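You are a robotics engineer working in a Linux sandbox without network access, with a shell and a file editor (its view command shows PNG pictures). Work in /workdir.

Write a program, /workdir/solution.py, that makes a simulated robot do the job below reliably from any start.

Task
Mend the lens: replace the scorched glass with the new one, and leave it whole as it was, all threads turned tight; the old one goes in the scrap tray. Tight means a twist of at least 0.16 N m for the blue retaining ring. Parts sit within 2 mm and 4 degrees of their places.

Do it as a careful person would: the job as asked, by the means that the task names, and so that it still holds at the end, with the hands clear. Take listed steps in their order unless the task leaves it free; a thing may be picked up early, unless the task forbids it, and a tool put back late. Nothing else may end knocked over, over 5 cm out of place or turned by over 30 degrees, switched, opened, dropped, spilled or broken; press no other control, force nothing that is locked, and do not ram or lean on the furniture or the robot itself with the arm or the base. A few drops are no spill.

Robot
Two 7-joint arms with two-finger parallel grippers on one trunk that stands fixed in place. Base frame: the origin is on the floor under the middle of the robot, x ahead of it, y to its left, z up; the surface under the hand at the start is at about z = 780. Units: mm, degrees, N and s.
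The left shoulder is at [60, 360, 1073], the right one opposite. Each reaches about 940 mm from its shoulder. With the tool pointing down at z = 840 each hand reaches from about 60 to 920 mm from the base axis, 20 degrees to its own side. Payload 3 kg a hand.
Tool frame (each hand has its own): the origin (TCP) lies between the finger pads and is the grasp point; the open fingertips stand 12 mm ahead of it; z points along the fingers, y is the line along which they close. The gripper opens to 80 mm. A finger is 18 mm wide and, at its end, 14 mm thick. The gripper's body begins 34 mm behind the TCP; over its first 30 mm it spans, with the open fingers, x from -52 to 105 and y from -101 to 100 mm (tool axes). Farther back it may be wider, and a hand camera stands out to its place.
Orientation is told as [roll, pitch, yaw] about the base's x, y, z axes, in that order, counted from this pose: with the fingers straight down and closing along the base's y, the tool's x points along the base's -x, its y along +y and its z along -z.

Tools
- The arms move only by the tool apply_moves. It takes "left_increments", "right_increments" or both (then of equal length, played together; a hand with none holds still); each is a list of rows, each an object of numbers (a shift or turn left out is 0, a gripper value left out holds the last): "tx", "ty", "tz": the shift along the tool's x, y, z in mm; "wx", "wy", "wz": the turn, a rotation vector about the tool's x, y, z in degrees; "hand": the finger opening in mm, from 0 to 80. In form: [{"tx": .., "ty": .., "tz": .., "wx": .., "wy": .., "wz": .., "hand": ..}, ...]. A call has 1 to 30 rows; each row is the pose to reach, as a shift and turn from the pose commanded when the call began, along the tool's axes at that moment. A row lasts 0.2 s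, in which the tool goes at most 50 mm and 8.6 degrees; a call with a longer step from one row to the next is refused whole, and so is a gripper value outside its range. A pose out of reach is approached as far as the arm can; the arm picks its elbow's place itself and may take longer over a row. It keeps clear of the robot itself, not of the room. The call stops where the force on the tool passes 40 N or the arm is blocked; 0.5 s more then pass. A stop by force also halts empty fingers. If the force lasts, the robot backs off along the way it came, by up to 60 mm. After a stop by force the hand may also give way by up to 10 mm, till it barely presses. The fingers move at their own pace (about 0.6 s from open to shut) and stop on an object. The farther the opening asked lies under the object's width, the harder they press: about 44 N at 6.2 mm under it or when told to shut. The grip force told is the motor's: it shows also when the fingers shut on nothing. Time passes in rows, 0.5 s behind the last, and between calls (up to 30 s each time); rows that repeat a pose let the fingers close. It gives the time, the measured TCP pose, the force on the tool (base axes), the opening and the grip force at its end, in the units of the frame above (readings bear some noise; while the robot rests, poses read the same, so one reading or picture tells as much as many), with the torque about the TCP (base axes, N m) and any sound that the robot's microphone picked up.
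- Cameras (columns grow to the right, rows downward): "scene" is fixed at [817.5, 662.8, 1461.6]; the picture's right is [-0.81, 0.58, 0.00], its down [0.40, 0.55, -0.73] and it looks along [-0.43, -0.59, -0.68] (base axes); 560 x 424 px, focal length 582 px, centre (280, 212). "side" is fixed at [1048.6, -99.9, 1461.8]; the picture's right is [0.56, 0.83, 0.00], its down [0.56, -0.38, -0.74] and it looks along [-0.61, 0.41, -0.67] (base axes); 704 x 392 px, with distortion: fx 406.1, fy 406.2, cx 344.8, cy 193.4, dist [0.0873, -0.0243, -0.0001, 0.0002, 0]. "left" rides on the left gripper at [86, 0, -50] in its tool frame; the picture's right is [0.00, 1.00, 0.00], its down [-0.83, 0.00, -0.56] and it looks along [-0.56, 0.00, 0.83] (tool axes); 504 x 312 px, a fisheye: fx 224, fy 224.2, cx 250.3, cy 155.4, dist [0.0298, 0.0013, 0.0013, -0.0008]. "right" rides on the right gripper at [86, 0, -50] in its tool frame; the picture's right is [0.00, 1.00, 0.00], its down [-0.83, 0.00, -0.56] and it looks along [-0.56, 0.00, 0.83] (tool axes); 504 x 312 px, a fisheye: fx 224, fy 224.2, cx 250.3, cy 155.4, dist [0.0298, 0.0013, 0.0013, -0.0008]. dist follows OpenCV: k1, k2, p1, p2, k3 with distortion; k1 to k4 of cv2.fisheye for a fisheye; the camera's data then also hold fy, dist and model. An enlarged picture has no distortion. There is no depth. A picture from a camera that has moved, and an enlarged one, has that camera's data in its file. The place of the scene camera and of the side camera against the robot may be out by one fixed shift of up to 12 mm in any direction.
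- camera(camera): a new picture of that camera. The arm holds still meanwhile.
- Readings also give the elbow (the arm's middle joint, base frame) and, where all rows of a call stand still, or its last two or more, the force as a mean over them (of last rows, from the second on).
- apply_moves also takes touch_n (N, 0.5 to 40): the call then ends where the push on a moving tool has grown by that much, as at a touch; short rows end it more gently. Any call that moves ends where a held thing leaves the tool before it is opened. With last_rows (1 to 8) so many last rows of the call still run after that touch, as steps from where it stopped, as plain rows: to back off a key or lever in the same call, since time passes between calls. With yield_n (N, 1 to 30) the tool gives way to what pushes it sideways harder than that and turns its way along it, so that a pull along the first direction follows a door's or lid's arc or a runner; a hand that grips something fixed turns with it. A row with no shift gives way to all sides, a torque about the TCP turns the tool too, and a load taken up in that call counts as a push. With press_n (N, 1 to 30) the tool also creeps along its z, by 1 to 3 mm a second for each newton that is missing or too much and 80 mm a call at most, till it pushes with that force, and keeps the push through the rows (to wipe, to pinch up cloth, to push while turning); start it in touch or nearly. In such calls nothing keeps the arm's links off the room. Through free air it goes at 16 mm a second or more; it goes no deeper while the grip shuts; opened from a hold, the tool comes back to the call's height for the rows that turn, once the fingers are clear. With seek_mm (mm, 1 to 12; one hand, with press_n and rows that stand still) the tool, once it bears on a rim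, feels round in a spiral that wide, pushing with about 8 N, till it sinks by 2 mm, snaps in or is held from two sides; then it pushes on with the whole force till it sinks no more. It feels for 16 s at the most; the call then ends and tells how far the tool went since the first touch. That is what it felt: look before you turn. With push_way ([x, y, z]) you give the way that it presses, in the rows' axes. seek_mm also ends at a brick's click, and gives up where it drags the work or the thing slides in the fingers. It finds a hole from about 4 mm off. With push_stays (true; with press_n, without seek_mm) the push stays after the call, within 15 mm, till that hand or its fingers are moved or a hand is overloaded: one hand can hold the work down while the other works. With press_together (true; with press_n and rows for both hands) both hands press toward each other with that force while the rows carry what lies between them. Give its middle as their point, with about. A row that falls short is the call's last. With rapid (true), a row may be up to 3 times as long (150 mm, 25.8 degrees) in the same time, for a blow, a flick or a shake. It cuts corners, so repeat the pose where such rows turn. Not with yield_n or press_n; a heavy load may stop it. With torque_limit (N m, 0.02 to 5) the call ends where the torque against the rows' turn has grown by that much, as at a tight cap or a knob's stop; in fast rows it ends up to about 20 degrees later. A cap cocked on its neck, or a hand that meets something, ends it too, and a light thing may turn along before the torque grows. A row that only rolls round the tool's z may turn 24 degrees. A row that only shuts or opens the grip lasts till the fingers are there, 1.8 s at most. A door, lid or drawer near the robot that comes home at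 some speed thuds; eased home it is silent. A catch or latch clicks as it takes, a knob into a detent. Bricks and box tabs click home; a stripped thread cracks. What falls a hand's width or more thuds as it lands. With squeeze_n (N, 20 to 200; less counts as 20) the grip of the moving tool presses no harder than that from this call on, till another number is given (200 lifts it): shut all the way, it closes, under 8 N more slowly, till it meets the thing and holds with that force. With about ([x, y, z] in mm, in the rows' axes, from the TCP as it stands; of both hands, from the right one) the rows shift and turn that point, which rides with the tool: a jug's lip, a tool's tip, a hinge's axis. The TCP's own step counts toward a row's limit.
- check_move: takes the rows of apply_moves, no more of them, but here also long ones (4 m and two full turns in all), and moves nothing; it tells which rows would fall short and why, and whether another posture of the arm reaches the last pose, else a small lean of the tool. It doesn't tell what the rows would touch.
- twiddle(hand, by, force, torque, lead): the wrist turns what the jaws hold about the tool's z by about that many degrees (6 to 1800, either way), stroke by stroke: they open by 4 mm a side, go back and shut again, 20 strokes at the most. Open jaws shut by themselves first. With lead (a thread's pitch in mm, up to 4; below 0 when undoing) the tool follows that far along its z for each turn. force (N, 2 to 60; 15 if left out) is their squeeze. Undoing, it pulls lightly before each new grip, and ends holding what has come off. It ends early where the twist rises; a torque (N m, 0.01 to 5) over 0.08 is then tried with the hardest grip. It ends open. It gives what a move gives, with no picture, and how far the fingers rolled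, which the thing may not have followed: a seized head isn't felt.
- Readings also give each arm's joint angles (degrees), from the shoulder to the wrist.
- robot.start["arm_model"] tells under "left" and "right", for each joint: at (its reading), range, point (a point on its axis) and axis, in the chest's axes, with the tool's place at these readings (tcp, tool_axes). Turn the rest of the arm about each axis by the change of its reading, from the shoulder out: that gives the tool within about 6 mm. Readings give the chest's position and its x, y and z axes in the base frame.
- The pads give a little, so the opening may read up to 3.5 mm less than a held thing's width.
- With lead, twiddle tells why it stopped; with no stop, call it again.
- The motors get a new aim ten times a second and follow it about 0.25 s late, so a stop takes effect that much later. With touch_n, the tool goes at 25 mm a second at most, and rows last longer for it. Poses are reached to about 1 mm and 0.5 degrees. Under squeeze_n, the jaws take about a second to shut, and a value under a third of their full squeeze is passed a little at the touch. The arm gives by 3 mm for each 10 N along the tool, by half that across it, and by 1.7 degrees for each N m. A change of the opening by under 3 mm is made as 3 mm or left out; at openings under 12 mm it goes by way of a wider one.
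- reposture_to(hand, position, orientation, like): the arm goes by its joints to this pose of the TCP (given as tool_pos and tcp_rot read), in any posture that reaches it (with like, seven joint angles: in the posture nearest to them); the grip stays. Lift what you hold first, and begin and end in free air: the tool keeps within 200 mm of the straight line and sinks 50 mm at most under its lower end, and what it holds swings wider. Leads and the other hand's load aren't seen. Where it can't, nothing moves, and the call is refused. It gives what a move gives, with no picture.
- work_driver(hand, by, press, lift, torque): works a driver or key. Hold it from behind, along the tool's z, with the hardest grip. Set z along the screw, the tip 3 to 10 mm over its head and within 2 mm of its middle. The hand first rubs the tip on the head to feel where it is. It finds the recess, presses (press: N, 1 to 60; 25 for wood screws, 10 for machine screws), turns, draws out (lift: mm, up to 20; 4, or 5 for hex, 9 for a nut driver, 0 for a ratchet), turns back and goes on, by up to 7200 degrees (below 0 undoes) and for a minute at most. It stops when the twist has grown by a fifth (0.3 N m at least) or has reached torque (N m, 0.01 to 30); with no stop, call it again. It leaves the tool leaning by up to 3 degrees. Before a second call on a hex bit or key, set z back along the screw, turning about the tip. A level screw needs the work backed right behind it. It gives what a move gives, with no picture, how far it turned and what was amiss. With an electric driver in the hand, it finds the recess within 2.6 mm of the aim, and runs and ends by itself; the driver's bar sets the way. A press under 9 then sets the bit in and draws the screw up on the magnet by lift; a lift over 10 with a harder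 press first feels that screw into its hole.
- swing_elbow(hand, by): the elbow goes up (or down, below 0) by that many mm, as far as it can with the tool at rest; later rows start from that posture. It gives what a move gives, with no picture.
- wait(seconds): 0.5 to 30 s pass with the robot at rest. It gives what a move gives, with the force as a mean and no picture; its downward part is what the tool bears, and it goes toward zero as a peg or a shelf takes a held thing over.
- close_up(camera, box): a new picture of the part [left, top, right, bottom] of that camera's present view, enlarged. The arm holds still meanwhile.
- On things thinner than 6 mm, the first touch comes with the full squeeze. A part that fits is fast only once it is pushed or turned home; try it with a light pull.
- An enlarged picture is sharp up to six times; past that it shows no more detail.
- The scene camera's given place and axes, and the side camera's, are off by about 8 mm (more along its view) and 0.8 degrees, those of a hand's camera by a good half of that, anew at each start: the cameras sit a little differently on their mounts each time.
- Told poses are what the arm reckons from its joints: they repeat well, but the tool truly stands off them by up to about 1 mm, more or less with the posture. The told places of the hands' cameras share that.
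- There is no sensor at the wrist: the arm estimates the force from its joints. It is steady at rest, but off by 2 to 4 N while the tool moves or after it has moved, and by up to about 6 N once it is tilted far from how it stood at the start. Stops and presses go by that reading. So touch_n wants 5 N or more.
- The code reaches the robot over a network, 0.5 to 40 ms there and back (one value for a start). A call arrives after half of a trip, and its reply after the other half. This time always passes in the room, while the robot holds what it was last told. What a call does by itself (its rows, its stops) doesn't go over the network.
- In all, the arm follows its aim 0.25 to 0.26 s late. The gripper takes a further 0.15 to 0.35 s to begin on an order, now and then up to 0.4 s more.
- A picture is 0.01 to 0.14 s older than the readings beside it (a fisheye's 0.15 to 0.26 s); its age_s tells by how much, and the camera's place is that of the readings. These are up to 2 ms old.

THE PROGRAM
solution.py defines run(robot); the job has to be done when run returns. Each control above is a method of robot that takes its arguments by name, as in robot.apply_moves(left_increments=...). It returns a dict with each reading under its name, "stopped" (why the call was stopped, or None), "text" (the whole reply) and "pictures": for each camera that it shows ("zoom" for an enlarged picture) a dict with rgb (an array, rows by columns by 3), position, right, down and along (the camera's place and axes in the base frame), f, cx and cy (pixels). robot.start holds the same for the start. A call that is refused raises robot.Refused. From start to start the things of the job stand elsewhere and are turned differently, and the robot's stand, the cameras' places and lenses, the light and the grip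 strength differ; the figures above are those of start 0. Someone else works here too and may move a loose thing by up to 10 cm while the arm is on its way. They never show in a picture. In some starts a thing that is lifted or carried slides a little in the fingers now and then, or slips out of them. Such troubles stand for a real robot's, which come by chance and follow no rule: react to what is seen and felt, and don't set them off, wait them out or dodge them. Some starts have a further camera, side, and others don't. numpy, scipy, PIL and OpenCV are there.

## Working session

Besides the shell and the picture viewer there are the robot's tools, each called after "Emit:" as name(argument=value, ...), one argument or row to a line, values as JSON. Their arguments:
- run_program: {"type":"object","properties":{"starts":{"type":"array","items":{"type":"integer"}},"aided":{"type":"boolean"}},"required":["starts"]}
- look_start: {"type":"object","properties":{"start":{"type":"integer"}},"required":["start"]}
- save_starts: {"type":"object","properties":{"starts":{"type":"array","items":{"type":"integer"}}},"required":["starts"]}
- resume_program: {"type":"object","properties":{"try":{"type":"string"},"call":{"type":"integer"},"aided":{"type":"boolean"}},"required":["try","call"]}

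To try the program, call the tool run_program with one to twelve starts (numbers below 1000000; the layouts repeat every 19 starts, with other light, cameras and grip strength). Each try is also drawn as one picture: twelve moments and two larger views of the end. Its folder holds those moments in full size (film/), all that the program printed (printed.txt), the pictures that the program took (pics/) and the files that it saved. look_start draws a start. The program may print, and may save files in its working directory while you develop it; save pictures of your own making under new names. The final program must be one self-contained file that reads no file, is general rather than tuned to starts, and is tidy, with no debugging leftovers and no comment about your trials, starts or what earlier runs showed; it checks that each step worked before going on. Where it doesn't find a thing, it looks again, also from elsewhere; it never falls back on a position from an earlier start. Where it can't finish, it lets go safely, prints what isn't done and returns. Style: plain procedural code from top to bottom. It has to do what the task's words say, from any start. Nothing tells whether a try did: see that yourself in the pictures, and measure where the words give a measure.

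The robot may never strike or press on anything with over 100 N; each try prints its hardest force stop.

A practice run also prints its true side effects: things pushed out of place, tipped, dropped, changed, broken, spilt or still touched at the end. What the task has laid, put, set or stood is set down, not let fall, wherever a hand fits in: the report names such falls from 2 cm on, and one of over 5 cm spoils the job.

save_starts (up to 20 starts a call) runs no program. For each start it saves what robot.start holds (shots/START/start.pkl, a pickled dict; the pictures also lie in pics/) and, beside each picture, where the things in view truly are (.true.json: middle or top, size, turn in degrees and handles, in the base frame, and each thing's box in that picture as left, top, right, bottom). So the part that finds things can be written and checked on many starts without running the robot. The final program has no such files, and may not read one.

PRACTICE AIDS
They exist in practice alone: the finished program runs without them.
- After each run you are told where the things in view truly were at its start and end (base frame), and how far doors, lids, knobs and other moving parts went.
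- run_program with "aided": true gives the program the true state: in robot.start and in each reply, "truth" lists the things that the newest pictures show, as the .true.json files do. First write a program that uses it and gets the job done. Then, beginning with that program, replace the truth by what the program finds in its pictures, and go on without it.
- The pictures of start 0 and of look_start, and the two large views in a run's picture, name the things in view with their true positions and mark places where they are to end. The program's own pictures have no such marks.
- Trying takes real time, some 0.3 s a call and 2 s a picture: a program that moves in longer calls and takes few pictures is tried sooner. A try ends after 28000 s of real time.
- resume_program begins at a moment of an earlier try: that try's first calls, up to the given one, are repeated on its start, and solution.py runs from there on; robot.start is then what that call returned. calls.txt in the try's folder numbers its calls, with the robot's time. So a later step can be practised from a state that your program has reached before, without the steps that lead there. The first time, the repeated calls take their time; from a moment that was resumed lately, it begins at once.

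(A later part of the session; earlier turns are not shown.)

```bash
cd /workdir; python3 -c "
import pickle,json,glob
for s in range(19):
    d=pickle.load(open(f'shots/{s}/start.pkl','rb'))
    print('== start',s, d['left_tool_pos'], d['left_tcp_rot'], d['right_tool_pos'], d['right_tcp_rot'], d['chest position'], list(d['pictures']))
    seen={}
    for f in sorted(glob.glob(f'shots/{s}/pics/*.true.json')):
        t=json.load(open(f))
        if isinstance(t,dict): t=t.get('things',t)
        for o in t:
            seen.setdefault(o['name'],[o,[]])[1].append(f.split('_')[-1].split('.')[0])
    for n,(o,c) in seen.items():
        print('   ',{k:v for k,v in o.items() if k!='box'},c)
"
```

```text
== start 0 [371.6, 372.9, 1135.1] [0.0, -0.1, 0.0] [583.5, -14.3, 1040.6] [0.1, 0.0, 0.0] [0.0, -0.0, 1073.1] ['scene', 'right', 'left', 'side']
    {'name': 'lens barrel', 'centre': [697.0, 294.0, 817.0], 'size': [100.0, 100.0, 74.0], 'yaw': -85.0, 'tilt': 0, 'foot_top_z': [780.0, 854.0]} ['left', 'right', 'scene', 'side']
    {'name': 'new glass', 'centre': [587.0, 269.0, 793.0], 'size': [42.0, 42.0, 16.0], 'yaw': 157.0, 'tilt': 0, 'foot_top_z': [785.0, 801.0]} ['left', 'right', 'scene', 'side']
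    {'name': 'brass pressure ring', 'centre': [697.0, 294.0, 866.0], 'size': [42.0, 42.0, 15.0], 'yaw': -85.0, 'tilt': 0, 'foot_top_z': [859.0, 874.0]} ['left', 'right', 'scene', 'side']
    {'name': 'blue retaining ring', 'centre': [697.0, 294.0, 861.0], 'size': [58.0, 58.0, 34.0], 'yaw': -85.0, 'tilt': 0, 'foot_top_z': [844.0, 878.0]} ['left', 'right', 'scene', 'side']
    {'name': 'scorched glass', 'centre': [697.0, 294.0, 856.0], 'size': [42.0, 42.0, 16.0], 'yaw': -85.0, 'tilt': 0, 'foot_top_z': [848.0, 864.0]} ['left', 'right', 'scene', 'side']
    {'name': 'lens scrap', 'top': [631.0, 47.0, 784.0], 'size': [94.0, 89.0], 'yaw': 54.0} ['left', 'right', 'scene', 'side']
    {'name': 'scrap tray', 'centre': [631.0, 47.0, 792.0], 'size': [100.0, 95.0, 24.0], 'yaw': 54.0, 'tilt': 0, 'foot_top_z': [780.0, 804.0]} ['left', 'right', 'scene', 'side']
    {'name': 'white lot card', 'centre': [805.0, 140.0, 781.0], 'size': [127.0, 76.0, 2.0], 'yaw': -87.0, 'tilt': 0, 'foot_top_z': [779.0, 783.0]} ['left', 'right', 'scene', 'side']
    {'name': 'white optics pad', 'centre': [557.0, 292.0, 782.0], 'size': [80.0, 80.0, 5.0], 'yaw': -72.0, 'tilt': 0, 'foot_top_z': [780.0, 785.0]} ['left', 'right', 'scene', 'side']
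    {'name': 'enamel mug', 'centre': [910.0, -220.0, 910.0], 'size': [118.0, 86.0, 80.0], 'yaw': 110.0, 'tilt': 0, 'foot_top_z': [870.0, 950.0], 'handles': [[891.0, -167.0, 921.0]]} ['left', 'right', 'scene', 'side']
== start 1 [534.7, 387.8, 1047.5] [0.0, 0.0, 0.0] [538.3, -130.8, 1057.0] [0.0, 0.0, 0.0] [-0.0, 0.0, 1073.0] ['scene', 'right', 'left', 'side']
    {'name': 'lens barrel', 'centre': [734.0, 122.0, 817.0], 'size': [100.0, 100.0, 74.0], 'yaw': -101.0, 'tilt': 0, 'foot_top_z': [780.0, 854.0]} ['left', 'right', 'scene', 'side']
    {'name': 'new glass', 'centre': [766.0, 273.0, 788.0], 'size': [42.0, 42.0, 16.0], 'yaw': 125.0, 'tilt': 0, 'foot_top_z': [780.0, 796.0]} ['left', 'right', 'scene', 'side']
    {'name': 'brass pressure ring', 'centre': [734.0, 122.0, 866.0], 'size': [42.0, 42.0, 15.0], 'yaw': -101.0, 'tilt': 0, 'foot_top_z': [859.0, 874.0]} ['left', 'right', 'scene', 'side']
    {'name': 'blue retaining ring', 'centre': [734.0, 122.0, 861.0], 'size': [58.0, 58.0, 34.0], 'yaw': -101.0, 'tilt': 0, 'foot_top_z': [844.0, 878.0]} ['left', 'right', 'scene', 'side']
    {'name': 'scorched glass', 'centre': [734.0, 122.0, 856.0], 'size': [42.0, 42.0, 16.0], 'yaw': -101.0, 'tilt': 0, 'foot_top_z': [848.0, 864.0]} ['left', 'right', 'scene', 'side']
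    {'name': 'lens scrap', 'top': [600.0, 94.0, 784.0], 'size': [94.0, 89.0], 'yaw': -108.0} ['left', 'right', 'scene', 'side']
    {'name': 'white optics pad', 'centre': [615.0, 215.0, 782.0], 'size': [80.0, 80.0, 5.0], 'yaw': -90.0, 'tilt': 0, 'foot_top_z': [780.0, 785.0]} ['left', 'right', 'scene', 'side']
    {'name': 'scrap tray', 'centre': [600.0, 94.0, 792.0], 'size': [100.0, 95.0, 24.0], 'yaw': -108.0, 'tilt': 0, 'foot_top_z': [780.0, 804.0]} ['left', 'right', 'scene', 'side']
    {'name': 'blue reset button', 'centre': [838.0, 419.0, 826.0], 'handles': [[838.0, 419.0, 830.0]], 'moves': 'slides', 'axis': [0.0, 0.0, -1.0], 'now': -0.0, 'shut_open': [0.0, 2.0]} ['left', 'right', 'scene', 'side']
    {'name': 'grade dial', 'centre': [835.0, 478.0, 834.0], 'handles': [[835.0, 478.0, 840.0]], 'moves': 'turns', 'axis': [0.0, 0.0, -1.0], 'pivot': [835.0, 478.0, 826.0], 'now': -45.0, 'shut_open': [-45.0, 45.0]} ['left', 'right', 'scene', 'side']
    {'name': 'extractor switch', 'centre': [835.0, 543.0, 834.0], 'handles': [[835.0, 543.0, 840.0]], 'moves': 'turns', 'axis': [0.0, 0.0, -1.0], 'pivot': [835.0, 543.0, 826.0], 'now': 40.0, 'shut_open': [-40.0, 40.0]} ['left', 'right', 'scene', 'side']
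    {'name': 'keyboard drawer', 'centre': [658.0, 380.0, 650.0], 'handles': [[516.0, 380.0, 652.0]], 'moves': 'slides', 'axis': [-1.0, 0.0, 0.0], 'now': 0.0, 'shut_open': [0.0, 240.0]} ['left', 'right', 'scene', 'side']
== start 2 [550.9, 151.2, 1062.2] [0.0, 0.0, 0.0] [477.8, -268.3, 1135.0] [0.0, 0.0, 0.4] [0.0, -0.1, 1073.1] ['scene', 'right', 'left', 'side']
    {'name': 'lens barrel', 'centre': [779.0, -42.0, 817.0], 'size': [100.0, 100.0, 74.0], 'yaw': -80.0, 'tilt': 0, 'foot_top_z': [780.0, 854.0]} ['left', 'right', 'scene', 'side']
    {'name': 'new glass', 'centre': [805.0, 182.0, 791.0], 'size': [42.0, 42.0, 16.0], 'yaw': 137.0, 'tilt': 10, 'foot_top_z': [779.0, 803.0]} ['left', 'right', 'scene', 'side']
    {'name': 'brass pressure ring', 'centre': [779.0, -42.0, 866.0], 'size': [42.0, 42.0, 15.0], 'yaw': -80.0, 'tilt': 0, 'foot_top_z': [859.0, 874.0]} ['left', 'right', 'scene', 'side']
    {'name': 'blue retaining ring', 'centre': [779.0, -42.0, 861.0], 'size': [58.0, 58.0, 34.0], 'yaw': -80.0, 'tilt': 0, 'foot_top_z': [844.0, 878.0]} ['left', 'right', 'scene', 'side']
    {'name': 'scorched glass', 'centre': [779.0, -42.0, 856.0], 'size': [42.0, 42.0, 16.0], 'yaw': -80.0, 'tilt': 0, 'foot_top_z': [848.0, 864.0]} ['left', 'right', 'scene', 'side']
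    {'name': 'lens scrap', 'top': [660.0, -170.0, 784.0], 'size': [94.0, 89.0], 'yaw': -90.0} ['left', 'right', 'scene', 'side']
    {'name': 'white optics pad', 'centre': [788.0, 133.0, 782.0], 'size': [80.0, 80.0, 5.0], 'yaw': -119.0, 'tilt': 0, 'foot_top_z': [780.0, 785.0]} ['left', 'right', 'scene', 'side']
    {'name': 'scrap tray', 'centre': [660.0, -170.0, 792.0], 'size': [100.0, 95.0, 24.0], 'yaw': -90.0, 'tilt': 0, 'foot_top_z': [780.0, 804.0]} ['left', 'right', 'scene', 'side']
    {'name': 'blue reset button', 'centre': [888.0, 319.0, 826.0], 'handles': [[888.0, 319.0, 830.0]], 'moves': 'slides', 'axis': [0.0, 0.0, -1.0], 'now': -0.0, 'shut_open': [0.0, 2.0]} ['left', 'right', 'scene', 'side']
== start 3 [559.6, 390.8, 1118.6] [0.0, 0.1, 0.0] [584.2, -108.4, 1086.0] [0.0, 0.0, 0.0] [0.0, -0.0, 1073.0] ['scene', 'right', 'left', 'side']
    {'name': 'lens barrel', 'centre': [771.0, 82.0, 817.0], 'size': [100.0, 100.0, 74.0], 'yaw': -100.0, 'tilt': 0, 'foot_top_z': [780.0, 854.0]} ['left', 'right', 'scene', 'side']
    {'name': 'new glass', 'centre': [771.0, 298.0, 791.0], 'size': [42.0, 42.0, 16.0], 'yaw': 102.0, 'tilt': 10, 'foot_top_z': [779.0, 804.0]} ['left', 'right', 'scene', 'side']
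    {'name': 'brass pressure ring', 'centre': [771.0, 82.0, 866.0], 'size': [42.0, 42.0, 15.0], 'yaw': -100.0, 'tilt': 0, 'foot_top_z': [859.0, 874.0]} ['left', 'right', 'scene', 'side']
    {'name': 'blue retaining ring', 'centre': [771.0, 82.0, 861.0], 'size': [58.0, 58.0, 34.0], 'yaw': -100.0, 'tilt': 0, 'foot_top_z': [844.0, 878.0]} ['left', 'right', 'scene', 'side']
    {'name': 'scorched glass', 'centre': [771.0, 82.0, 856.0], 'size': [42.0, 42.0, 16.0], 'yaw': -100.0, 'tilt': 0, 'foot_top_z': [848.0, 864.0]} ['left', 'right', 'scene', 'side']
    {'name': 'lens scrap', 'top': [710.0, -70.0, 784.0], 'size': [94.0, 89.0], 'yaw': -90.0} ['left', 'right', 'scene', 'side']
    {'name': 'scrap tray', 'centre': [710.0, -70.0, 792.0], 'size': [100.0, 95.0, 24.0], 'yaw': -90.0, 'tilt': 0, 'foot_top_z': [780.0, 804.0]} ['left', 'right', 'scene', 'side']
    {'name': 'white optics pad', 'centre': [781.0, 247.0, 782.0], 'size': [80.0, 80.0, 5.0], 'yaw': -113.0, 'tilt': 0, 'foot_top_z': [780.0, 785.0]} ['left', 'right', 'scene', 'side']
== start 4 [551.3, 153.4, 1041.7] [0.0, 0.0, -0.1] [494.8, -200.9, 1135.7] [-0.1, 0.0, 0.1] [-0.1, -0.1, 1073.1] ['scene', 'right', 'left', 'side']
    {'name': 'lens barrel', 'centre': [771.0, -51.0, 817.0], 'size': [100.0, 100.0, 74.0], 'yaw': -89.0, 'tilt': 0, 'foot_top_z': [780.0, 854.0]} ['left', 'right', 'scene', 'side']
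    {'name': 'new glass', 'centre': [624.0, 71.0, 791.0], 'size': [42.0, 42.0, 16.0], 'yaw': -125.0, 'tilt': 9, 'foot_top_z': [780.0, 802.0]} ['left', 'right', 'scene', 'side']
    {'name': 'brass pressure ring', 'centre': [771.0, -51.0, 866.0], 'size': [42.0, 42.0, 15.0], 'yaw': -89.0, 'tilt': 0, 'foot_top_z': [859.0, 874.0]} ['left', 'right', 'scene', 'side']
    {'name': 'blue retaining ring', 'centre': [771.0, -51.0, 861.0], 'size': [58.0, 58.0, 34.0], 'yaw': -89.0, 'tilt': 0, 'foot_top_z': [844.0, 878.0]} ['left', 'right', 'scene', 'side']
    {'name': 'scorched glass', 'centre': [771.0, -51.0, 856.0], 'size': [42.0, 42.0, 16.0], 'yaw': -89.0, 'tilt': 0, 'foot_top_z': [848.0, 864.0]} ['left', 'right', 'scene', 'side']
    {'name': 'lens scrap', 'top': [660.0, -170.0, 784.0], 'size': [94.0, 89.0], 'yaw': -90.0} ['left', 'right', 'scene', 'side']
    {'name': 'white optics pad', 'centre': [665.0, 115.0, 782.0], 'size': [80.0, 80.0, 5.0], 'yaw': -90.0, 'tilt': 0, 'foot_top_z': [780.0, 785.0]} ['left', 'right', 'scene', 'side']
    {'name': 'scrap tray', 'centre': [660.0, -170.0, 792.0], 'size': [100.0, 95.0, 24.0], 'yaw': -90.0, 'tilt': 0, 'foot_top_z': [780.0, 804.0]} ['left', 'right', 'scene', 'side']
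    {'name': 'blue reset button', 'centre': [888.0, 319.0, 826.0], 'handles': [[888.0, 319.0, 830.0]], 'moves': 'slides', 'axis': [0.0, 0.0, -1.0], 'now': -0.0, 'shut_open': [0.0, 2.0]} ['left', 'right', 'scene', 'side']
    {'name': 'keyboard drawer', 'centre': [708.0, 280.0, 650.0], 'handles': [[566.0, 280.0, 652.0]], 'moves': 'slides', 'axis': [-1.0, 0.0, 0.0], 'now': 0.0, 'shut_open': [0.0, 240.0]} ['left', 'right', 'scene', 'side']
== start 5 [603.4, 315.9, 1111.2] [0.0, 0.1, 0.0] [557.3, -233.1, 1142.2] [0.0, -0.1, 0.0] [0.0, -0.0, 1073.3] ['scene', 'right', 'left', 'side']
    {'name': 'lens barrel', 'centre': [654.0, 57.0, 817.0], 'size': [100.0, 100.0, 74.0], 'yaw': -95.0, 'tilt': 0, 'foot_top_z': [780.0, 854.0]} ['left', 'right', 'scene', 'side']
    {'name': 'new glass', 'centre': [547.0, 70.0, 788.0], 'size': [42.0, 42.0, 16.0], 'yaw': 138.0, 'tilt': 0, 'foot_top_z': [780.0, 796.0]} ['left', 'right', 'scene', 'side']
    {'name': 'brass pressure ring', 'centre': [654.0, 57.0, 866.0], 'size': [42.0, 42.0, 15.0], 'yaw': -95.0, 'tilt': 0, 'foot_top_z': [859.0, 874.0]} ['left', 'right', 'scene', 'side']
    {'name': 'blue retaining ring', 'centre': [654.0, 57.0, 861.0], 'size': [58.0, 58.0, 34.0], 'yaw': -95.0, 'tilt': 0, 'foot_top_z': [844.0, 878.0]} ['left', 'right', 'scene', 'side']
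    {'name': 'scorched glass', 'centre': [654.0, 57.0, 856.0], 'size': [42.0, 42.0, 16.0], 'yaw': -95.0, 'tilt': 0, 'foot_top_z': [848.0, 864.0]} ['left', 'right', 'scene', 'side']
    {'name': 'lens scrap', 'top': [610.0, -120.0, 784.0], 'size': [94.0, 89.0], 'yaw': -90.0} ['left', 'right', 'scene', 'side']
    {'name': 'white optics pad', 'centre': [615.0, 165.0, 782.0], 'size': [80.0, 80.0, 5.0], 'yaw': -90.0, 'tilt': 0, 'foot_top_z': [780.0, 785.0]} ['left', 'right', 'scene', 'side']
    {'name': 'blue reset button', 'centre': [838.0, 369.0, 826.0], 'handles': [[838.0, 369.0, 830.0]], 'moves': 'slides', 'axis': [0.0, 0.0, -1.0], 'now': -0.0, 'shut_open': [0.0, 2.0]} ['left', 'right', 'scene', 'side']
    {'name': 'scrap tray', 'centre': [610.0, -120.0, 792.0], 'size': [100.0, 95.0, 24.0], 'yaw': -90.0, 'tilt': 0, 'foot_top_z': [780.0, 804.0]} ['left', 'right', 'scene', 'side']
    {'name': 'grade dial', 'centre': [835.0, 428.0, 834.0], 'handles': [[835.0, 428.0, 840.0]], 'moves': 'turns', 'axis': [0.0, 0.0, -1.0], 'pivot': [835.0, 428.0, 826.0], 'now': -45.0, 'shut_open': [-45.0, 45.0]} ['left', 'right', 'scene', 'side']
    {'name': 'extractor switch', 'centre': [835.0, 492.0, 834.0], 'handles': [[835.0, 492.0, 840.0]], 'moves': 'turns', 'axis': [0.0, 0.0, -1.0], 'pivot': [835.0, 492.0, 826.0], 'now': 40.0, 'shut_open': [-40.0, 40.0]} ['left', 'right', 'scene', 'side']
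    {'name': 'ink pad', 'centre': [900.0, 210.0, 788.0], 'size': [110.0, 144.0, 16.0], 'yaw': -90.0, 'tilt': 0, 'foot_top_z': [780.0, 796.0]} ['left', 'right', 'scene', 'side']
    {'name': 'rubber stamp', 'centre': [930.0, 309.0, 819.0], 'size': [62.0, 32.0, 78.0], 'yaw': -90.0, 'tilt': 0, 'foot_top_z': [780.0, 858.0], 'handles': [[930.0, 309.0, 841.0]]} ['left', 'right', 'scene', 'side']
== start 6 [612.7, 299.9, 1065.4] [0.0, 0.0, -0.1] [633.7, -222.7, 1064.0] [0.0, 0.0, -0.1] [-0.0, 0.1, 1072.8] ['scene', 'right', 'left', 'side']
    {'name': 'lens barrel', 'centre': [737.0, -37.0, 817.0], 'size': [100.0, 100.0, 74.0], 'yaw': -86.0, 'tilt': 0, 'foot_top_z': [780.0, 854.0]} ['left', 'right', 'scene', 'side']
    {'name': 'new glass', 'centre': [652.0, 247.0, 788.0], 'size': [42.0, 42.0, 16.0], 'yaw': -88.0, 'tilt': 0, 'foot_top_z': [780.0, 796.0]} ['left', 'right', 'scene', 'side']
    {'name': 'brass pressure ring', 'centre': [737.0, -37.0, 866.0], 'size': [42.0, 42.0, 15.0], 'yaw': -86.0, 'tilt': 0, 'foot_top_z': [859.0, 874.0]} ['left', 'right', 'scene', 'side']
    {'name': 'blue retaining ring', 'centre': [737.0, -37.0, 861.0], 'size': [58.0, 58.0, 34.0], 'yaw': -86.0, 'tilt': 0, 'foot_top_z': [844.0, 878.0]} ['left', 'right', 'scene', 'side']
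    {'name': 'scorched glass', 'centre': [737.0, -37.0, 856.0], 'size': [42.0, 42.0, 16.0], 'yaw': -86.0, 'tilt': 0, 'foot_top_z': [848.0, 864.0]} ['left', 'right', 'scene', 'side']
    {'name': 'lens scrap', 'top': [685.0, 82.0, 784.0], 'size': [94.0, 89.0], 'yaw': 2.0} ['left', 'right', 'scene', 'side']
    {'name': 'white optics pad', 'centre': [715.0, 215.0, 782.0], 'size': [80.0, 80.0, 5.0], 'yaw': -90.0, 'tilt': 0, 'foot_top_z': [780.0, 785.0]} ['left', 'right', 'scene', 'side']
    {'name': 'scrap tray', 'centre': [685.0, 82.0, 792.0], 'size': [100.0, 95.0, 24.0], 'yaw': 2.0, 'tilt': 0, 'foot_top_z': [780.0, 804.0]} ['left', 'right', 'scene', 'side']
    {'name': 'blue reset button', 'centre': [938.0, 419.0, 826.0], 'handles': [[938.0, 419.0, 830.0]], 'moves': 'slides', 'axis': [0.0, 0.0, -1.0], 'now': -0.0, 'shut_open': [0.0, 2.0]} ['left', 'right', 'scene', 'side']
    {'name': 'grade dial', 'centre': [935.0, 478.0, 834.0], 'handles': [[935.0, 478.0, 840.0]], 'moves': 'turns', 'axis': [0.0, 0.0, -1.0], 'pivot': [935.0, 478.0, 826.0], 'now': -45.0, 'shut_open': [-45.0, 45.0]} ['left', 'right', 'scene', 'side']
    {'name': 'keyboard drawer', 'centre': [758.0, 380.0, 650.0], 'handles': [[616.0, 380.0, 652.0]], 'moves': 'slides', 'axis': [-1.0, 0.0, 0.0], 'now': 0.0, 'shut_open': [0.0, 240.0]} ['left', 'right', 'scene', 'side']
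== start 7 [416.5, 379.3, 1068.9] [0.1, 0.1, -0.1] [539.5, 0.9, 1069.2] [0.0, 0.0, 0.0] [0.1, 0.1, 1072.9] ['scene', 'right', 'left', 'side']
    {'name': 'lens barrel', 'centre': [637.0, 223.0, 817.0], 'size': [100.0, 100.0, 74.0], 'yaw': -105.0, 'tilt': 0, 'foot_top_z': [780.0, 854.0]} ['left', 'right', 'scene', 'side']
    {'name': 'new glass', 'centre': [509.0, 263.0, 792.0], 'size': [42.0, 42.0, 16.0], 'yaw': -153.0, 'tilt': 11, 'foot_top_z': [779.0, 805.0]} ['left', 'right', 'scene', 'side']
< truncated lines 84-161 >
...85.0, 443.0, 834.0], 'handles': [[885.0, 443.0, 840.0]], 'moves': 'turns', 'axis': [0.0, 0.0, -1.0], 'pivot': [885.0, 443.0, 826.0], 'now': 40.0, 'shut_open': [-40.0, 40.0]} ['left', 'right', 'scene', 'side']
    {'name': 'ink pad', 'centre': [950.0, 160.0, 788.0], 'size': [110.0, 144.0, 16.0], 'yaw': -90.0, 'tilt': 0, 'foot_top_z': [780.0, 796.0]} ['left', 'right', 'scene', 'side']
== start 14 [562.0, 213.3, 1091.7] [0.0, 0.0, 0.0] [558.6, -165.4, 1092.5] [0.0, 0.0, 0.0] [0.1, -0.0, 1073.1] ['scene', 'right', 'left', 'side']
    {'name': 'lens barrel', 'centre': [713.0, 20.0, 817.0], 'size': [100.0, 100.0, 74.0], 'yaw': -54.0, 'tilt': 0, 'foot_top_z': [780.0, 854.0]} ['left', 'right', 'scene', 'side']
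    {'name': 'new glass', 'centre': [808.0, 182.0, 788.0], 'size': [42.0, 42.0, 16.0], 'yaw': 150.0, 'tilt': 0, 'foot_top_z': [780.0, 796.0]} ['left', 'right', 'scene', 'side']
    {'name': 'brass pressure ring', 'centre': [713.0, 20.0, 866.0], 'size': [42.0, 42.0, 15.0], 'yaw': -54.0, 'tilt': 0, 'foot_top_z': [859.0, 874.0]} ['left', 'right', 'scene', 'side']
    {'name': 'blue retaining ring', 'centre': [713.0, 20.0, 861.0], 'size': [58.0, 58.0, 34.0], 'yaw': -54.0, 'tilt': 0, 'foot_top_z': [844.0, 878.0]} ['left', 'right', 'scene', 'side']
    {'name': 'scorched glass', 'centre': [713.0, 20.0, 856.0], 'size': [42.0, 42.0, 16.0], 'yaw': -54.0, 'tilt': 0, 'foot_top_z': [848.0, 864.0]} ['left', 'right', 'scene', 'side']
    {'name': 'lens scrap', 'top': [660.0, -120.0, 784.0], 'size': [94.0, 89.0], 'yaw': -90.0} ['left', 'right', 'scene', 'side']
    {'name': 'scrap tray', 'centre': [660.0, -120.0, 792.0], 'size': [100.0, 95.0, 24.0], 'yaw': -90.0, 'tilt': 0, 'foot_top_z': [780.0, 804.0]} ['left', 'right', 'scene', 'side']
    {'name': 'white optics pad', 'centre': [665.0, 165.0, 782.0], 'size': [80.0, 80.0, 5.0], 'yaw': -90.0, 'tilt': 0, 'foot_top_z': [780.0, 785.0]} ['left', 'right', 'scene', 'side']
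    {'name': 'blue reset button', 'centre': [888.0, 369.0, 826.0], 'handles': [[888.0, 369.0, 830.0]], 'moves': 'slides', 'axis': [0.0, 0.0, -1.0], 'now': -0.0, 'shut_open': [0.0, 2.0]} ['left', 'right', 'scene', 'side']
== start 15 [585.6, 370.8, 1134.1] [0.0, -0.1, -0.1] [610.3, -109.5, 1129.0] [0.0, 0.0, 0.0] [0.1, 0.1, 1072.8] ['scene', 'right', 'left', 'side']
    {'name': 'lens barrel', 'centre': [516.0, 81.0, 817.0], 'size': [100.0, 100.0, 74.0], 'yaw': -109.0, 'tilt': 0, 'foot_top_z': [780.0, 854.0]} ['left', 'right', 'scene', 'side']
    {'name': 'new glass', 'centre': [511.0, 321.0, 788.0], 'size': [42.0, 42.0, 16.0], 'yaw': 50.0, 'tilt': 0, 'foot_top_z': [780.0, 796.0]} ['left', 'right', 'scene', 'side']
    {'name': 'brass pressure ring', 'centre': [516.0, 81.0, 866.0], 'size': [42.0, 42.0, 15.0], 'yaw': -109.0, 'tilt': 0, 'foot_top_z': [859.0, 874.0]} ['left', 'right', 'scene', 'side']
    {'name': 'blue retaining ring', 'centre': [516.0, 81.0, 861.0], 'size': [58.0, 58.0, 34.0], 'yaw': -109.0, 'tilt': 0, 'foot_top_z': [844.0, 878.0]} ['left', 'right', 'scene', 'side']
    {'name': 'scorched glass', 'centre': [516.0, 81.0, 856.0], 'size': [42.0, 42.0, 16.0], 'yaw': -109.0, 'tilt': 0, 'foot_top_z': [848.0, 864.0]} ['left', 'right', 'scene', 'side']
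    {'name': 'lens scrap', 'top': [510.0, -70.0, 784.0], 'size': [94.0, 89.0], 'yaw': -90.0} ['left', 'right', 'scene', 'side']
    {'name': 'blue reset button', 'centre': [738.0, 419.0, 826.0], 'handles': [[738.0, 419.0, 830.0]], 'moves': 'slides', 'axis': [0.0, 0.0, -1.0], 'now': -0.0, 'shut_open': [0.0, 2.0]} ['left', 'right', 'scene', 'side']
    {'name': 'grade dial', 'centre': [735.0, 478.0, 834.0], 'handles': [[735.0, 478.0, 840.0]], 'moves': 'turns', 'axis': [0.0, 0.0, -1.0], 'pivot': [735.0, 478.0, 826.0], 'now': -45.0, 'shut_open': [-45.0, 45.0]} ['left', 'right', 'scene', 'side']
    {'name': 'scrap tray', 'centre': [510.0, -70.0, 792.0], 'size': [100.0, 95.0, 24.0], 'yaw': -90.0, 'tilt': 0, 'foot_top_z': [780.0, 804.0]} ['left', 'right', 'scene', 'side']
    {'name': 'extractor switch', 'centre': [735.0, 542.0, 834.0], 'handles': [[735.0, 542.0, 840.0]], 'moves': 'turns', 'axis': [0.0, 0.0, -1.0], 'pivot': [735.0, 542.0, 826.0], 'now': 40.0, 'shut_open': [-40.0, 40.0]} ['left', 'right', 'scene', 'side']
    {'name': 'enamel mug', 'centre': [860.0, -270.0, 910.0], 'size': [118.0, 86.0, 80.0], 'yaw': 110.0, 'tilt': 0, 'foot_top_z': [870.0, 950.0], 'handles': [[841.0, -217.0, 921.0]]} ['left', 'right', 'scene', 'side']
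    {'name': 'white optics pad', 'centre': [515.0, 215.0, 782.0], 'size': [80.0, 80.0, 5.0], 'yaw': -90.0, 'tilt': 0, 'foot_top_z': [780.0, 785.0]} ['left', 'right', 'scene', 'side']
    {'name': 'rubber stamp', 'centre': [830.0, 359.0, 819.0], 'size': [62.0, 32.0, 78.0], 'yaw': -90.0, 'tilt': 0, 'foot_top_z': [780.0, 858.0], 'handles': [[830.0, 359.0, 841.0]]} ['left', 'right', 'scene', 'side']
    {'name': 'ink pad', 'centre': [800.0, 260.0, 788.0], 'size': [110.0, 144.0, 16.0], 'yaw': -90.0, 'tilt': 0, 'foot_top_z': [780.0, 796.0]} ['left', 'right', 'scene', 'side']
    {'name': 'white lot card', 'centre': [755.0, 90.0, 781.0], 'size': [127.0, 76.0, 2.0], 'yaw': -87.0, 'tilt': 0, 'foot_top_z': [779.0, 783.0]} ['left', 'right', 'scene', 'side']
    {'name': 'small cleaning brush', 'centre': [840.0, 450.0, 797.0], 'size': [95.0, 36.0, 34.0], 'yaw': -90.0, 'tilt': 0, 'foot_top_z': [780.0, 814.0]} ['left', 'right', 'scene', 'side']
== start 16 [572.5, 192.6, 1053.7] [0.1, 0.0, -0.1] [477.5, -219.7, 1056.9] [-0.1, 0.1, 0.0] [-0.0, -0.0, 1073.0] ['scene', 'right', 'left', 'side']
    {'name': 'lens barrel', 'centre': [734.0, -53.0, 817.0], 'size': [100.0, 100.0, 74.0], 'yaw': -100.0, 'tilt': 0, 'foot_top_z': [780.0, 854.0]} ['left', 'right', 'scene', 'side']
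    {'name': 'new glass', 'centre': [704.0, 91.0, 788.0], 'size': [42.0, 42.0, 16.0], 'yaw': 42.0, 'tilt': 0, 'foot_top_z': [780.0, 796.0]} ['left', 'right', 'scene', 'side']
    {'name': 'brass pressure ring', 'centre': [734.0, -53.0, 866.0], 'size': [42.0, 42.0, 15.0], 'yaw': -100.0, 'tilt': 0, 'foot_top_z': [859.0, 874.0]} ['left', 'right', 'scene', 'side']
    {'name': 'blue retaining ring', 'centre': [734.0, -53.0, 861.0], 'size': [58.0, 58.0, 34.0], 'yaw': -100.0, 'tilt': 0, 'foot_top_z': [844.0, 878.0]} ['left', 'right', 'scene', 'side']
    {'name': 'scorched glass', 'centre': [734.0, -53.0, 856.0], 'size': [42.0, 42.0, 16.0], 'yaw': -100.0, 'tilt': 0, 'foot_top_z': [848.0, 864.0]} ['left', 'right', 'scene', 'side']
    {'name': 'lens scrap', 'top': [610.0, -170.0, 784.0], 'size': [94.0, 89.0], 'yaw': -90.0} ['left', 'right', 'scene', 'side']
    {'name': 'white optics pad', 'centre': [615.0, 115.0, 782.0], 'size': [80.0, 80.0, 5.0], 'yaw': -90.0, 'tilt': 0, 'foot_top_z': [780.0, 785.0]} ['left', 'right', 'scene', 'side']
    {'name': 'scrap tray', 'centre': [610.0, -170.0, 792.0], 'size': [100.0, 95.0, 24.0], 'yaw': -90.0, 'tilt': 0, 'foot_top_z': [780.0, 804.0]} ['left', 'right', 'scene', 'side']
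    {'name': 'blue reset button', 'centre': [838.0, 319.0, 826.0], 'handles': [[838.0, 319.0, 830.0]], 'moves': 'slides', 'axis': [0.0, 0.0, -1.0], 'now': -0.0, 'shut_open': [0.0, 2.0]} ['left', 'right', 'scene', 'side']
    {'name': 'grade dial', 'centre': [835.0, 378.0, 834.0], 'handles': [[835.0, 378.0, 840.0]], 'moves': 'turns', 'axis': [0.0, 0.0, -1.0], 'pivot': [835.0, 378.0, 826.0], 'now': -45.0, 'shut_open': [-45.0, 45.0]} ['left', 'right', 'scene', 'side']
    {'name': 'ink pad', 'centre': [900.0, 160.0, 788.0], 'size': [110.0, 144.0, 16.0], 'yaw': -90.0, 'tilt': 0, 'foot_top_z': [780.0, 796.0]} ['left', 'right', 'scene', 'side']
    {'name': 'keyboard drawer', 'centre': [658.0, 280.0, 650.0], 'handles': [[516.0, 280.0, 652.0]], 'moves': 'slides', 'axis': [-1.0, 0.0, 0.0], 'now': 0.0, 'shut_open': [0.0, 240.0]} ['left', 'right', 'scene', 'side']
    {'name': 'extractor switch', 'centre': [835.0, 442.0, 834.0], 'handles': [[835.0, 442.0, 840.0]], 'moves': 'turns', 'axis': [0.0, 0.0, -1.0], 'pivot': [835.0, 442.0, 826.0], 'now': 40.0, 'shut_open': [-40.0, 40.0]} ['left', 'right', 'scene', 'side']
    {'name': 'rubber stamp', 'centre': [930.0, 259.0, 819.0], 'size': [62.0, 32.0, 78.0], 'yaw': -90.0, 'tilt': 0, 'foot_top_z': [780.0, 858.0], 'handles': [[930.0, 259.0, 841.0]]} ['left', 'right', 'scene', 'side']
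    {'name': 'white lot card', 'centre': [855.0, -10.0, 781.0], 'size': [127.0, 76.0, 2.0], 'yaw': -87.0, 'tilt': 0, 'foot_top_z': [779.0, 783.0]} ['left', 'right', 'scene', 'side']
== start 17 [594.1, 198.3, 1091.6] [0.0, 0.0, 0.0] [584.4, -220.5, 1037.3] [0.0, 0.0, 0.0] [0.2, -0.0, 1073.1] ['scene', 'right', 'left', 'side']
    {'name': 'lens barrel', 'centre': [732.0, 27.0, 817.0], 'size': [100.0, 100.0, 74.0], 'yaw': -82.0, 'tilt': 0, 'foot_top_z': [780.0, 854.0]} ['left', 'right', 'scene', 'side']
    {'name': 'new glass', 'centre': [594.0, -44.0, 788.0], 'size': [42.0, 42.0, 16.0], 'yaw': -52.0, 'tilt': 0, 'foot_top_z': [780.0, 796.0]} ['left', 'right', 'scene', 'side']
    {'name': 'brass pressure ring', 'centre': [732.0, 27.0, 866.0], 'size': [42.0, 42.0, 15.0], 'yaw': -82.0, 'tilt': 0, 'foot_top_z': [859.0, 874.0]} ['left', 'right', 'scene', 'side']
    {'name': 'blue retaining ring', 'centre': [732.0, 27.0, 861.0], 'size': [58.0, 58.0, 34.0], 'yaw': -82.0, 'tilt': 0, 'foot_top_z': [844.0, 878.0]} ['left', 'right', 'scene', 'side']
    {'name': 'scorched glass', 'centre': [732.0, 27.0, 856.0], 'size': [42.0, 42.0, 16.0], 'yaw': -82.0, 'tilt': 0, 'foot_top_z': [848.0, 864.0]} ['left', 'right', 'scene', 'side']
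    {'name': 'lens scrap', 'top': [610.0, -220.0, 784.0], 'size': [94.0, 89.0], 'yaw': -90.0} ['left', 'right', 'scene', 'side']
    {'name': 'scrap tray', 'centre': [610.0, -220.0, 792.0], 'size': [100.0, 95.0, 24.0], 'yaw': -90.0, 'tilt': 0, 'foot_top_z': [780.0, 804.0]} ['left', 'right', 'scene', 'side']
    {'name': 'white optics pad', 'centre': [615.0, 65.0, 782.0], 'size': [80.0, 80.0, 5.0], 'yaw': -90.0, 'tilt': 0, 'foot_top_z': [780.0, 785.0]} ['left', 'right', 'scene', 'side']
    {'name': 'blue reset button', 'centre': [838.0, 269.0, 826.0], 'handles': [[838.0, 269.0, 830.0]], 'moves': 'slides', 'axis': [0.0, 0.0, -1.0], 'now': -0.0, 'shut_open': [0.0, 2.0]} ['left', 'right', 'scene', 'side']
    {'name': 'grade dial', 'centre': [835.0, 328.0, 834.0], 'handles': [[835.0, 328.0, 840.0]], 'moves': 'turns', 'axis': [0.0, 0.0, -1.0], 'pivot': [835.0, 328.0, 826.0], 'now': -45.0, 'shut_open': [-45.0, 45.0]} ['left', 'right', 'scene', 'side']
    {'name': 'extractor switch', 'centre': [835.0, 392.0, 834.0], 'handles': [[835.0, 392.0, 840.0]], 'moves': 'turns', 'axis': [0.0, 0.0, -1.0], 'pivot': [835.0, 392.0, 826.0], 'now': 40.0, 'shut_open': [-40.0, 40.0]} ['left', 'right', 'scene', 'side']
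    {'name': 'white lot card', 'centre': [855.0, -60.0, 781.0], 'size': [127.0, 76.0, 2.0], 'yaw': -87.0, 'tilt': 0, 'foot_top_z': [779.0, 783.0]} ['left', 'right', 'scene', 'side']
    {'name': 'ink pad', 'centre': [900.0, 110.0, 788.0], 'size': [110.0, 144.0, 16.0], 'yaw': -90.0, 'tilt': 0, 'foot_top_z': [780.0, 796.0]} ['left', 'right', 'scene', 'side']
    {'name': 'rubber stamp', 'centre': [930.0, 209.0, 819.0], 'size': [62.0, 32.0, 78.0], 'yaw': -90.0, 'tilt': 0, 'foot_top_z': [780.0, 858.0], 'handles': [[930.0, 209.0, 841.0]]} ['left', 'right', 'scene', 'side']
    {'name': 'keyboard drawer', 'centre': [658.0, 230.0, 650.0], 'handles': [[516.0, 230.0, 652.0]], 'moves': 'slides', 'axis': [-1.0, 0.0, 0.0], 'now': 0.0, 'shut_open': [0.0, 240.0]} ['left', 'right', 'scene', 'side']
== start 18 [512.7, 348.2, 1079.0] [0.0, 0.0, -0.1] [595.3, -113.3, 1111.8] [0.0, 0.0, 0.0] [0.0, -0.0, 1073.0] ['scene', 'right', 'left', 'side']
    {'name': 'lens barrel', 'centre': [635.0, 111.0, 817.0], 'size': [100.0, 100.0, 74.0], 'yaw': -90.0, 'tilt': 0, 'foot_top_z': [780.0, 854.0]} ['left', 'right', 'scene', 'side']
    {'name': 'new glass', 'centre': [464.0, 143.0, 791.0], 'size': [42.0, 42.0, 16.0], 'yaw': 45.0, 'tilt': 8, 'foot_top_z': [779.0, 802.0]} ['left', 'right', 'scene', 'side']
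    {'name': 'brass pressure ring', 'centre': [635.0, 111.0, 866.0], 'size': [42.0, 42.0, 15.0], 'yaw': -90.0, 'tilt': 0, 'foot_top_z': [859.0, 874.0]} ['left', 'right', 'scene', 'side']
    {'name': 'blue retaining ring', 'centre': [635.0, 111.0, 861.0], 'size': [58.0, 58.0, 34.0], 'yaw': -90.0, 'tilt': 0, 'foot_top_z': [844.0, 878.0]} ['left', 'right', 'scene', 'side']
    {'name': 'scorched glass', 'centre': [635.0, 111.0, 856.0], 'size': [42.0, 42.0, 16.0], 'yaw': -90.0, 'tilt': 0, 'foot_top_z': [848.0, 864.0]} ['left', 'right', 'scene', 'side']
    {'name': 'lens scrap', 'top': [510.0, -120.0, 784.0], 'size': [94.0, 89.0], 'yaw': -90.0} ['left', 'right', 'scene', 'side']
    {'name': 'white optics pad', 'centre': [512.0, 191.0, 782.0], 'size': [80.0, 80.0, 5.0], 'yaw': -96.0, 'tilt': 0, 'foot_top_z': [780.0, 785.0]} ['left', 'right', 'scene', 'side']
    {'name': 'scrap tray', 'centre': [510.0, -120.0, 792.0], 'size': [100.0, 95.0, 24.0], 'yaw': -90.0, 'tilt': 0, 'foot_top_z': [780.0, 804.0]} ['left', 'right', 'scene', 'side']
    {'name': 'blue reset button', 'centre': [738.0, 369.0, 826.0], 'handles': [[738.0, 369.0, 830.0]], 'moves': 'slides', 'axis': [0.0, 0.0, -1.0], 'now': -0.0, 'shut_open': [0.0, 2.0]} ['left', 'right', 'scene', 'side']
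    {'name': 'grade dial', 'centre': [735.0, 428.0, 834.0], 'handles': [[735.0, 428.0, 840.0]], 'moves': 'turns', 'axis': [0.0, 0.0, -1.0], 'pivot': [735.0, 428.0, 826.0], 'now': -45.0, 'shut_open': [-45.0, 45.0]} ['left', 'right', 'scene', 'side']
    {'name': 'extractor switch', 'centre': [735.0, 492.0, 834.0], 'handles': [[735.0, 492.0, 840.0]], 'moves': 'turns', 'axis': [0.0, 0.0, -1.0], 'pivot': [735.0, 492.0, 826.0], 'now': 40.0, 'shut_open': [-40.0, 40.0]} ['left', 'right', 'scene', 'side']
    {'name': 'white lot card', 'centre': [755.0, 40.0, 781.0], 'size': [127.0, 76.0, 2.0], 'yaw': -87.0, 'tilt': 0, 'foot_top_z': [779.0, 783.0]} ['left', 'right', 'scene', 'side']
    {'name': 'enamel mug', 'centre': [860.0, -320.0, 910.0], 'size': [118.0, 86.0, 80.0], 'yaw': 110.0, 'tilt': 0, 'foot_top_z': [870.0, 950.0], 'handles': [[841.0, -267.0, 921.0]]} ['left', 'right', 'scene', 'side']
    {'name': 'rubber stamp', 'centre': [830.0, 309.0, 819.0], 'size': [62.0, 32.0, 78.0], 'yaw': -90.0, 'tilt': 0, 'foot_top_z': [780.0, 858.0], 'handles': [[830.0, 309.0, 841.0]]} ['left', 'right', 'scene', 'side']
    {'name': 'ink pad', 'centre': [800.0, 210.0, 788.0], 'size': [110.0, 144.0, 16.0], 'yaw': -90.0, 'tilt': 0, 'foot_top_z': [780.0, 796.0]} ['left', 'right', 'scene', 'side']
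    {'name': 'keyboard drawer', 'centre': [558.0, 330.0, 650.0], 'handles': [[416.0, 330.0, 652.0]], 'moves': 'slides', 'axis': [-1.0, 0.0, 0.0], 'now': 0.0, 'shut_open': [0.0, 240.0]} ['left', 'right', 'scene', 'side']
```

```bash
cd /workdir; cat > tab.py <<'E'
import pickle,json,glob,sys
for s in sorted(int(x.split('/')[1]) for x in glob.glob('shots/*')):
    d=pickle.load(open(f'shots/{s}/start.pkl','rb'))
    seen={}
    for f in sorted(glob.glob(f'shots/{s}/pics/*.true.json')):
        for o in json.load(open(f))['things']: seen[o['name']]=o
    def g(n):
        o=seen.get(n)
        return '-' if o is None else '%4d %4d %4d y%4d t%2d'%(*o['centre'],o['yaw'],o['tilt'])
    print('%3d'%s,'B',g('lens barrel'),'|N',g('new glass'),'|P',g('white optics pad'),'|T',g('scrap tray'),'side' in d['pictures'], seen['blue retaining ring']['size'])
E
python3 tab.py
python3 - <<'E'
import pickle,numpy as np,cv2
ims=[]
for s in range(19):
    d=pickle.load(open(f'/workdir/shots/{s}/start.pkl','rb'))
    ims.append(d['pictures']['scene']['rgb'])
    print(s,d['pictures']['scene']['position'],d['pictures']['scene']['f'],d['pictures']['scene']['rgb'].shape,d['pictures']['left']['rgb'].shape,d['pictures']['left']['f'],d['pictures']['left'].get('model'))
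ims=[cv2.resize(i,(560,424)) for i in ims]
ims.append(np.zeros_like(ims[0]))
cv2.imwrite('/tmp/m1.png',np.vstack([np.hstack(ims[i*3:i*3+3]) for i in range(3)])[:,:,::-1])
cv2.imwrite('/tmp/m2.png',np.vstack([np.hstack(ims[9+i*3:9+i*3+3]) for i in range(3)])[:,:,::-1])
E
```

```text
  0 B  697  294  817 y -85 t 0 |N  587  269  793 y 157 t 0 |P  557  292  782 y -72 t 0 |T  631   47  792 y  54 t 0 True [58.0, 58.0, 34.0]
  1 B  734  122  817 y-101 t 0 |N  766  273  788 y 125 t 0 |P  615  215  782 y -90 t 0 |T  600   94  792 y-108 t 0 True [58.0, 58.0, 34.0]
  2 B  779  -42  817 y -80 t 0 |N  805  182  791 y 137 t10 |P  788  133  782 y-119 t 0 |T  660 -170  792 y -90 t 0 True [58.0, 58.0, 34.0]
  3 B  771   82  817 y-100 t 0 |N  771  298  791 y 102 t10 |P  781  247  782 y-113 t 0 |T  710  -70  792 y -90 t 0 True [58.0, 58.0, 34.0]
  4 B  771  -51  817 y -89 t 0 |N  624   71  791 y-125 t 9 |P  665  115  782 y -90 t 0 |T  660 -170  792 y -90 t 0 True [58.0, 58.0, 34.0]
  5 B  654   57  817 y -95 t 0 |N  547   70  788 y 138 t 0 |P  615  165  782 y -90 t 0 |T  610 -120  792 y -90 t 0 True [58.0, 58.0, 34.0]
  6 B  737  -37  817 y -86 t 0 |N  652  247  788 y -88 t 0 |P  715  215  782 y -90 t 0 |T  685   82  792 y   2 t 0 True [58.0, 58.0, 34.0]
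  7 B  637  223  817 y-105 t 0 |N  509  263  792 y-153 t11 |P  501  214  782 y -85 t 0 |T  616   48  792 y -62 t 0 True [58.0, 58.0, 34.0]
  8 B  777  145  817 y -91 t 0 |N  595  223  788 y  21 t 0 |P  665  265  782 y -90 t 0 |T  646  112  792 y-103 t 0 True [58.0, 58.0, 34.0]
  9 B  714  152  817 y -92 t 0 |N  816  185  788 y  80 t 0 |P  715  265  782 y -90 t 0 |T  710  -20  792 y -90 t 0 True [58.0, 58.0, 34.0]
 10 B  799   88  817 y -79 t 0 |N  684  131  788 y-156 t 0 |P  715  215  782 y -90 t 0 |T  710  -70  792 y -90 t 0 True [58.0, 58.0, 34.0]
 11 B  675   32  817 y -77 t 0 |N  731  174  788 y -45 t 0 |P  615  165  782 y -90 t 0 |T  610 -120  792 y -90 t 0 True [58.0, 58.0, 34.0]
 12 B  674   33  817 y-128 t 0 |N  679  266  788 y 163 t 0 |P  615  165  782 y -90 t 0 |T  610 -120  792 y -90 t 0 True [58.0, 58.0, 34.0]
 13 B  646  -27  817 y -98 t 0 |N  717   87  793 y-152 t 0 |P  734  120  782 y -91 t 0 |T  660 -170  792 y -90 t 0 True [58.0, 58.0, 34.0]
 14 B  713   20  817 y -54 t 0 |N  808  182  788 y 150 t 0 |P  665  165  782 y -90 t 0 |T  660 -120  792 y -90 t 0 True [58.0, 58.0, 34.0]
 15 B  516   81  817 y-109 t 0 |N  511  321  788 y  50 t 0 |P  515  215  782 y -90 t 0 |T  510  -70  792 y -90 t 0 True [58.0, 58.0, 34.0]
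 16 B  734  -53  817 y-100 t 0 |N  704   91  788 y  42 t 0 |P  615  115  782 y -90 t 0 |T  610 -170  792 y -90 t 0 True [58.0, 58.0, 34.0]
 17 B  732   27  817 y -82 t 0 |N  594  -44  788 y -52 t 0 |P  615   65  782 y -90 t 0 |T  610 -220  792 y -90 t 0 True [58.0, 58.0, 34.0]
 18 B  635  111  817 y -90 t 0 |N  464  143  791 y  45 t 8 |P  512  191  782 y -96 t 0 |T  510 -120  792 y -90 t 0 True [58.0, 58.0, 34.0]
0 [ 817.5  662.8 1461.6] 582.5 (424, 560, 3) (312, 504, 3) 224.0 fisheye
1 [ 877.8 -265.6 1505.9] 582.5 (424, 560, 3) (312, 504, 3) 224.0 fisheye
2 [ 837.8  447.6 1518.8] 413.5 (424, 560, 3) (312, 504, 3) 224.0 fisheye
3 [1066.7  437.6 1527.2] 547.5 (424, 560, 3) (312, 504, 3) 224.0 fisheye
4 [ 979.8 -461.3 1388.4] 553.3 (424, 560, 3) (312, 504, 3) 224.0 fisheye
5 [1022.8   46.1 1518.5] 496.1 (424, 560, 3) (312, 504, 3) 224.0 fisheye
6 [1066.9 -116.5 1489.1] 532.7 (424, 560, 3) (312, 504, 3) 224.0 fisheye
7 [ 887.6  564.8 1476.1] 582.5 (424, 560, 3) (312, 504, 3) 224.0 fisheye
8 [1065.1  471.7 1309.6] 582.5 (424, 560, 3) (312, 504, 3) 224.0 fisheye
9 [ 796.5  530.2 1548.9] 582.5 (424, 560, 3) (312, 504, 3) 224.0 fisheye
10 [1134.8  280.3 1429.4] 582.5 (424, 560, 3) (312, 504, 3) 224.0 fisheye
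11 [1041.4  239.  1459.5] 510.1 (424, 560, 3) (312, 504, 3) 224.0 fisheye
12 [ 983.   -82.  1553.6] 582.5 (424, 560, 3) (312, 504, 3) 224.0 fisheye
13 [ 855.6  311.  1537.4] 571.0 (424, 560, 3) (312, 504, 3) 224.0 fisheye
14 [1081.4  408.4 1391. ] 504.0 (424, 560, 3) (312, 504, 3) 224.0 fisheye
15 [ 935.9  404.9 1472.6] 561.4 (424, 560, 3) (312, 504, 3) 224.0 fisheye
16 [1068.3 -393.9 1321.1] 582.5 (424, 560, 3) (312, 504, 3) 224.0 fisheye
17 [1021.8 -257.9 1506. ] 582.5 (424, 560, 3) (312, 504, 3) 224.0 fisheye
18 [ 837.1  587.  1399.2] 582.5 (424, 560, 3) (312, 504, 3) 224.0 fisheye
```

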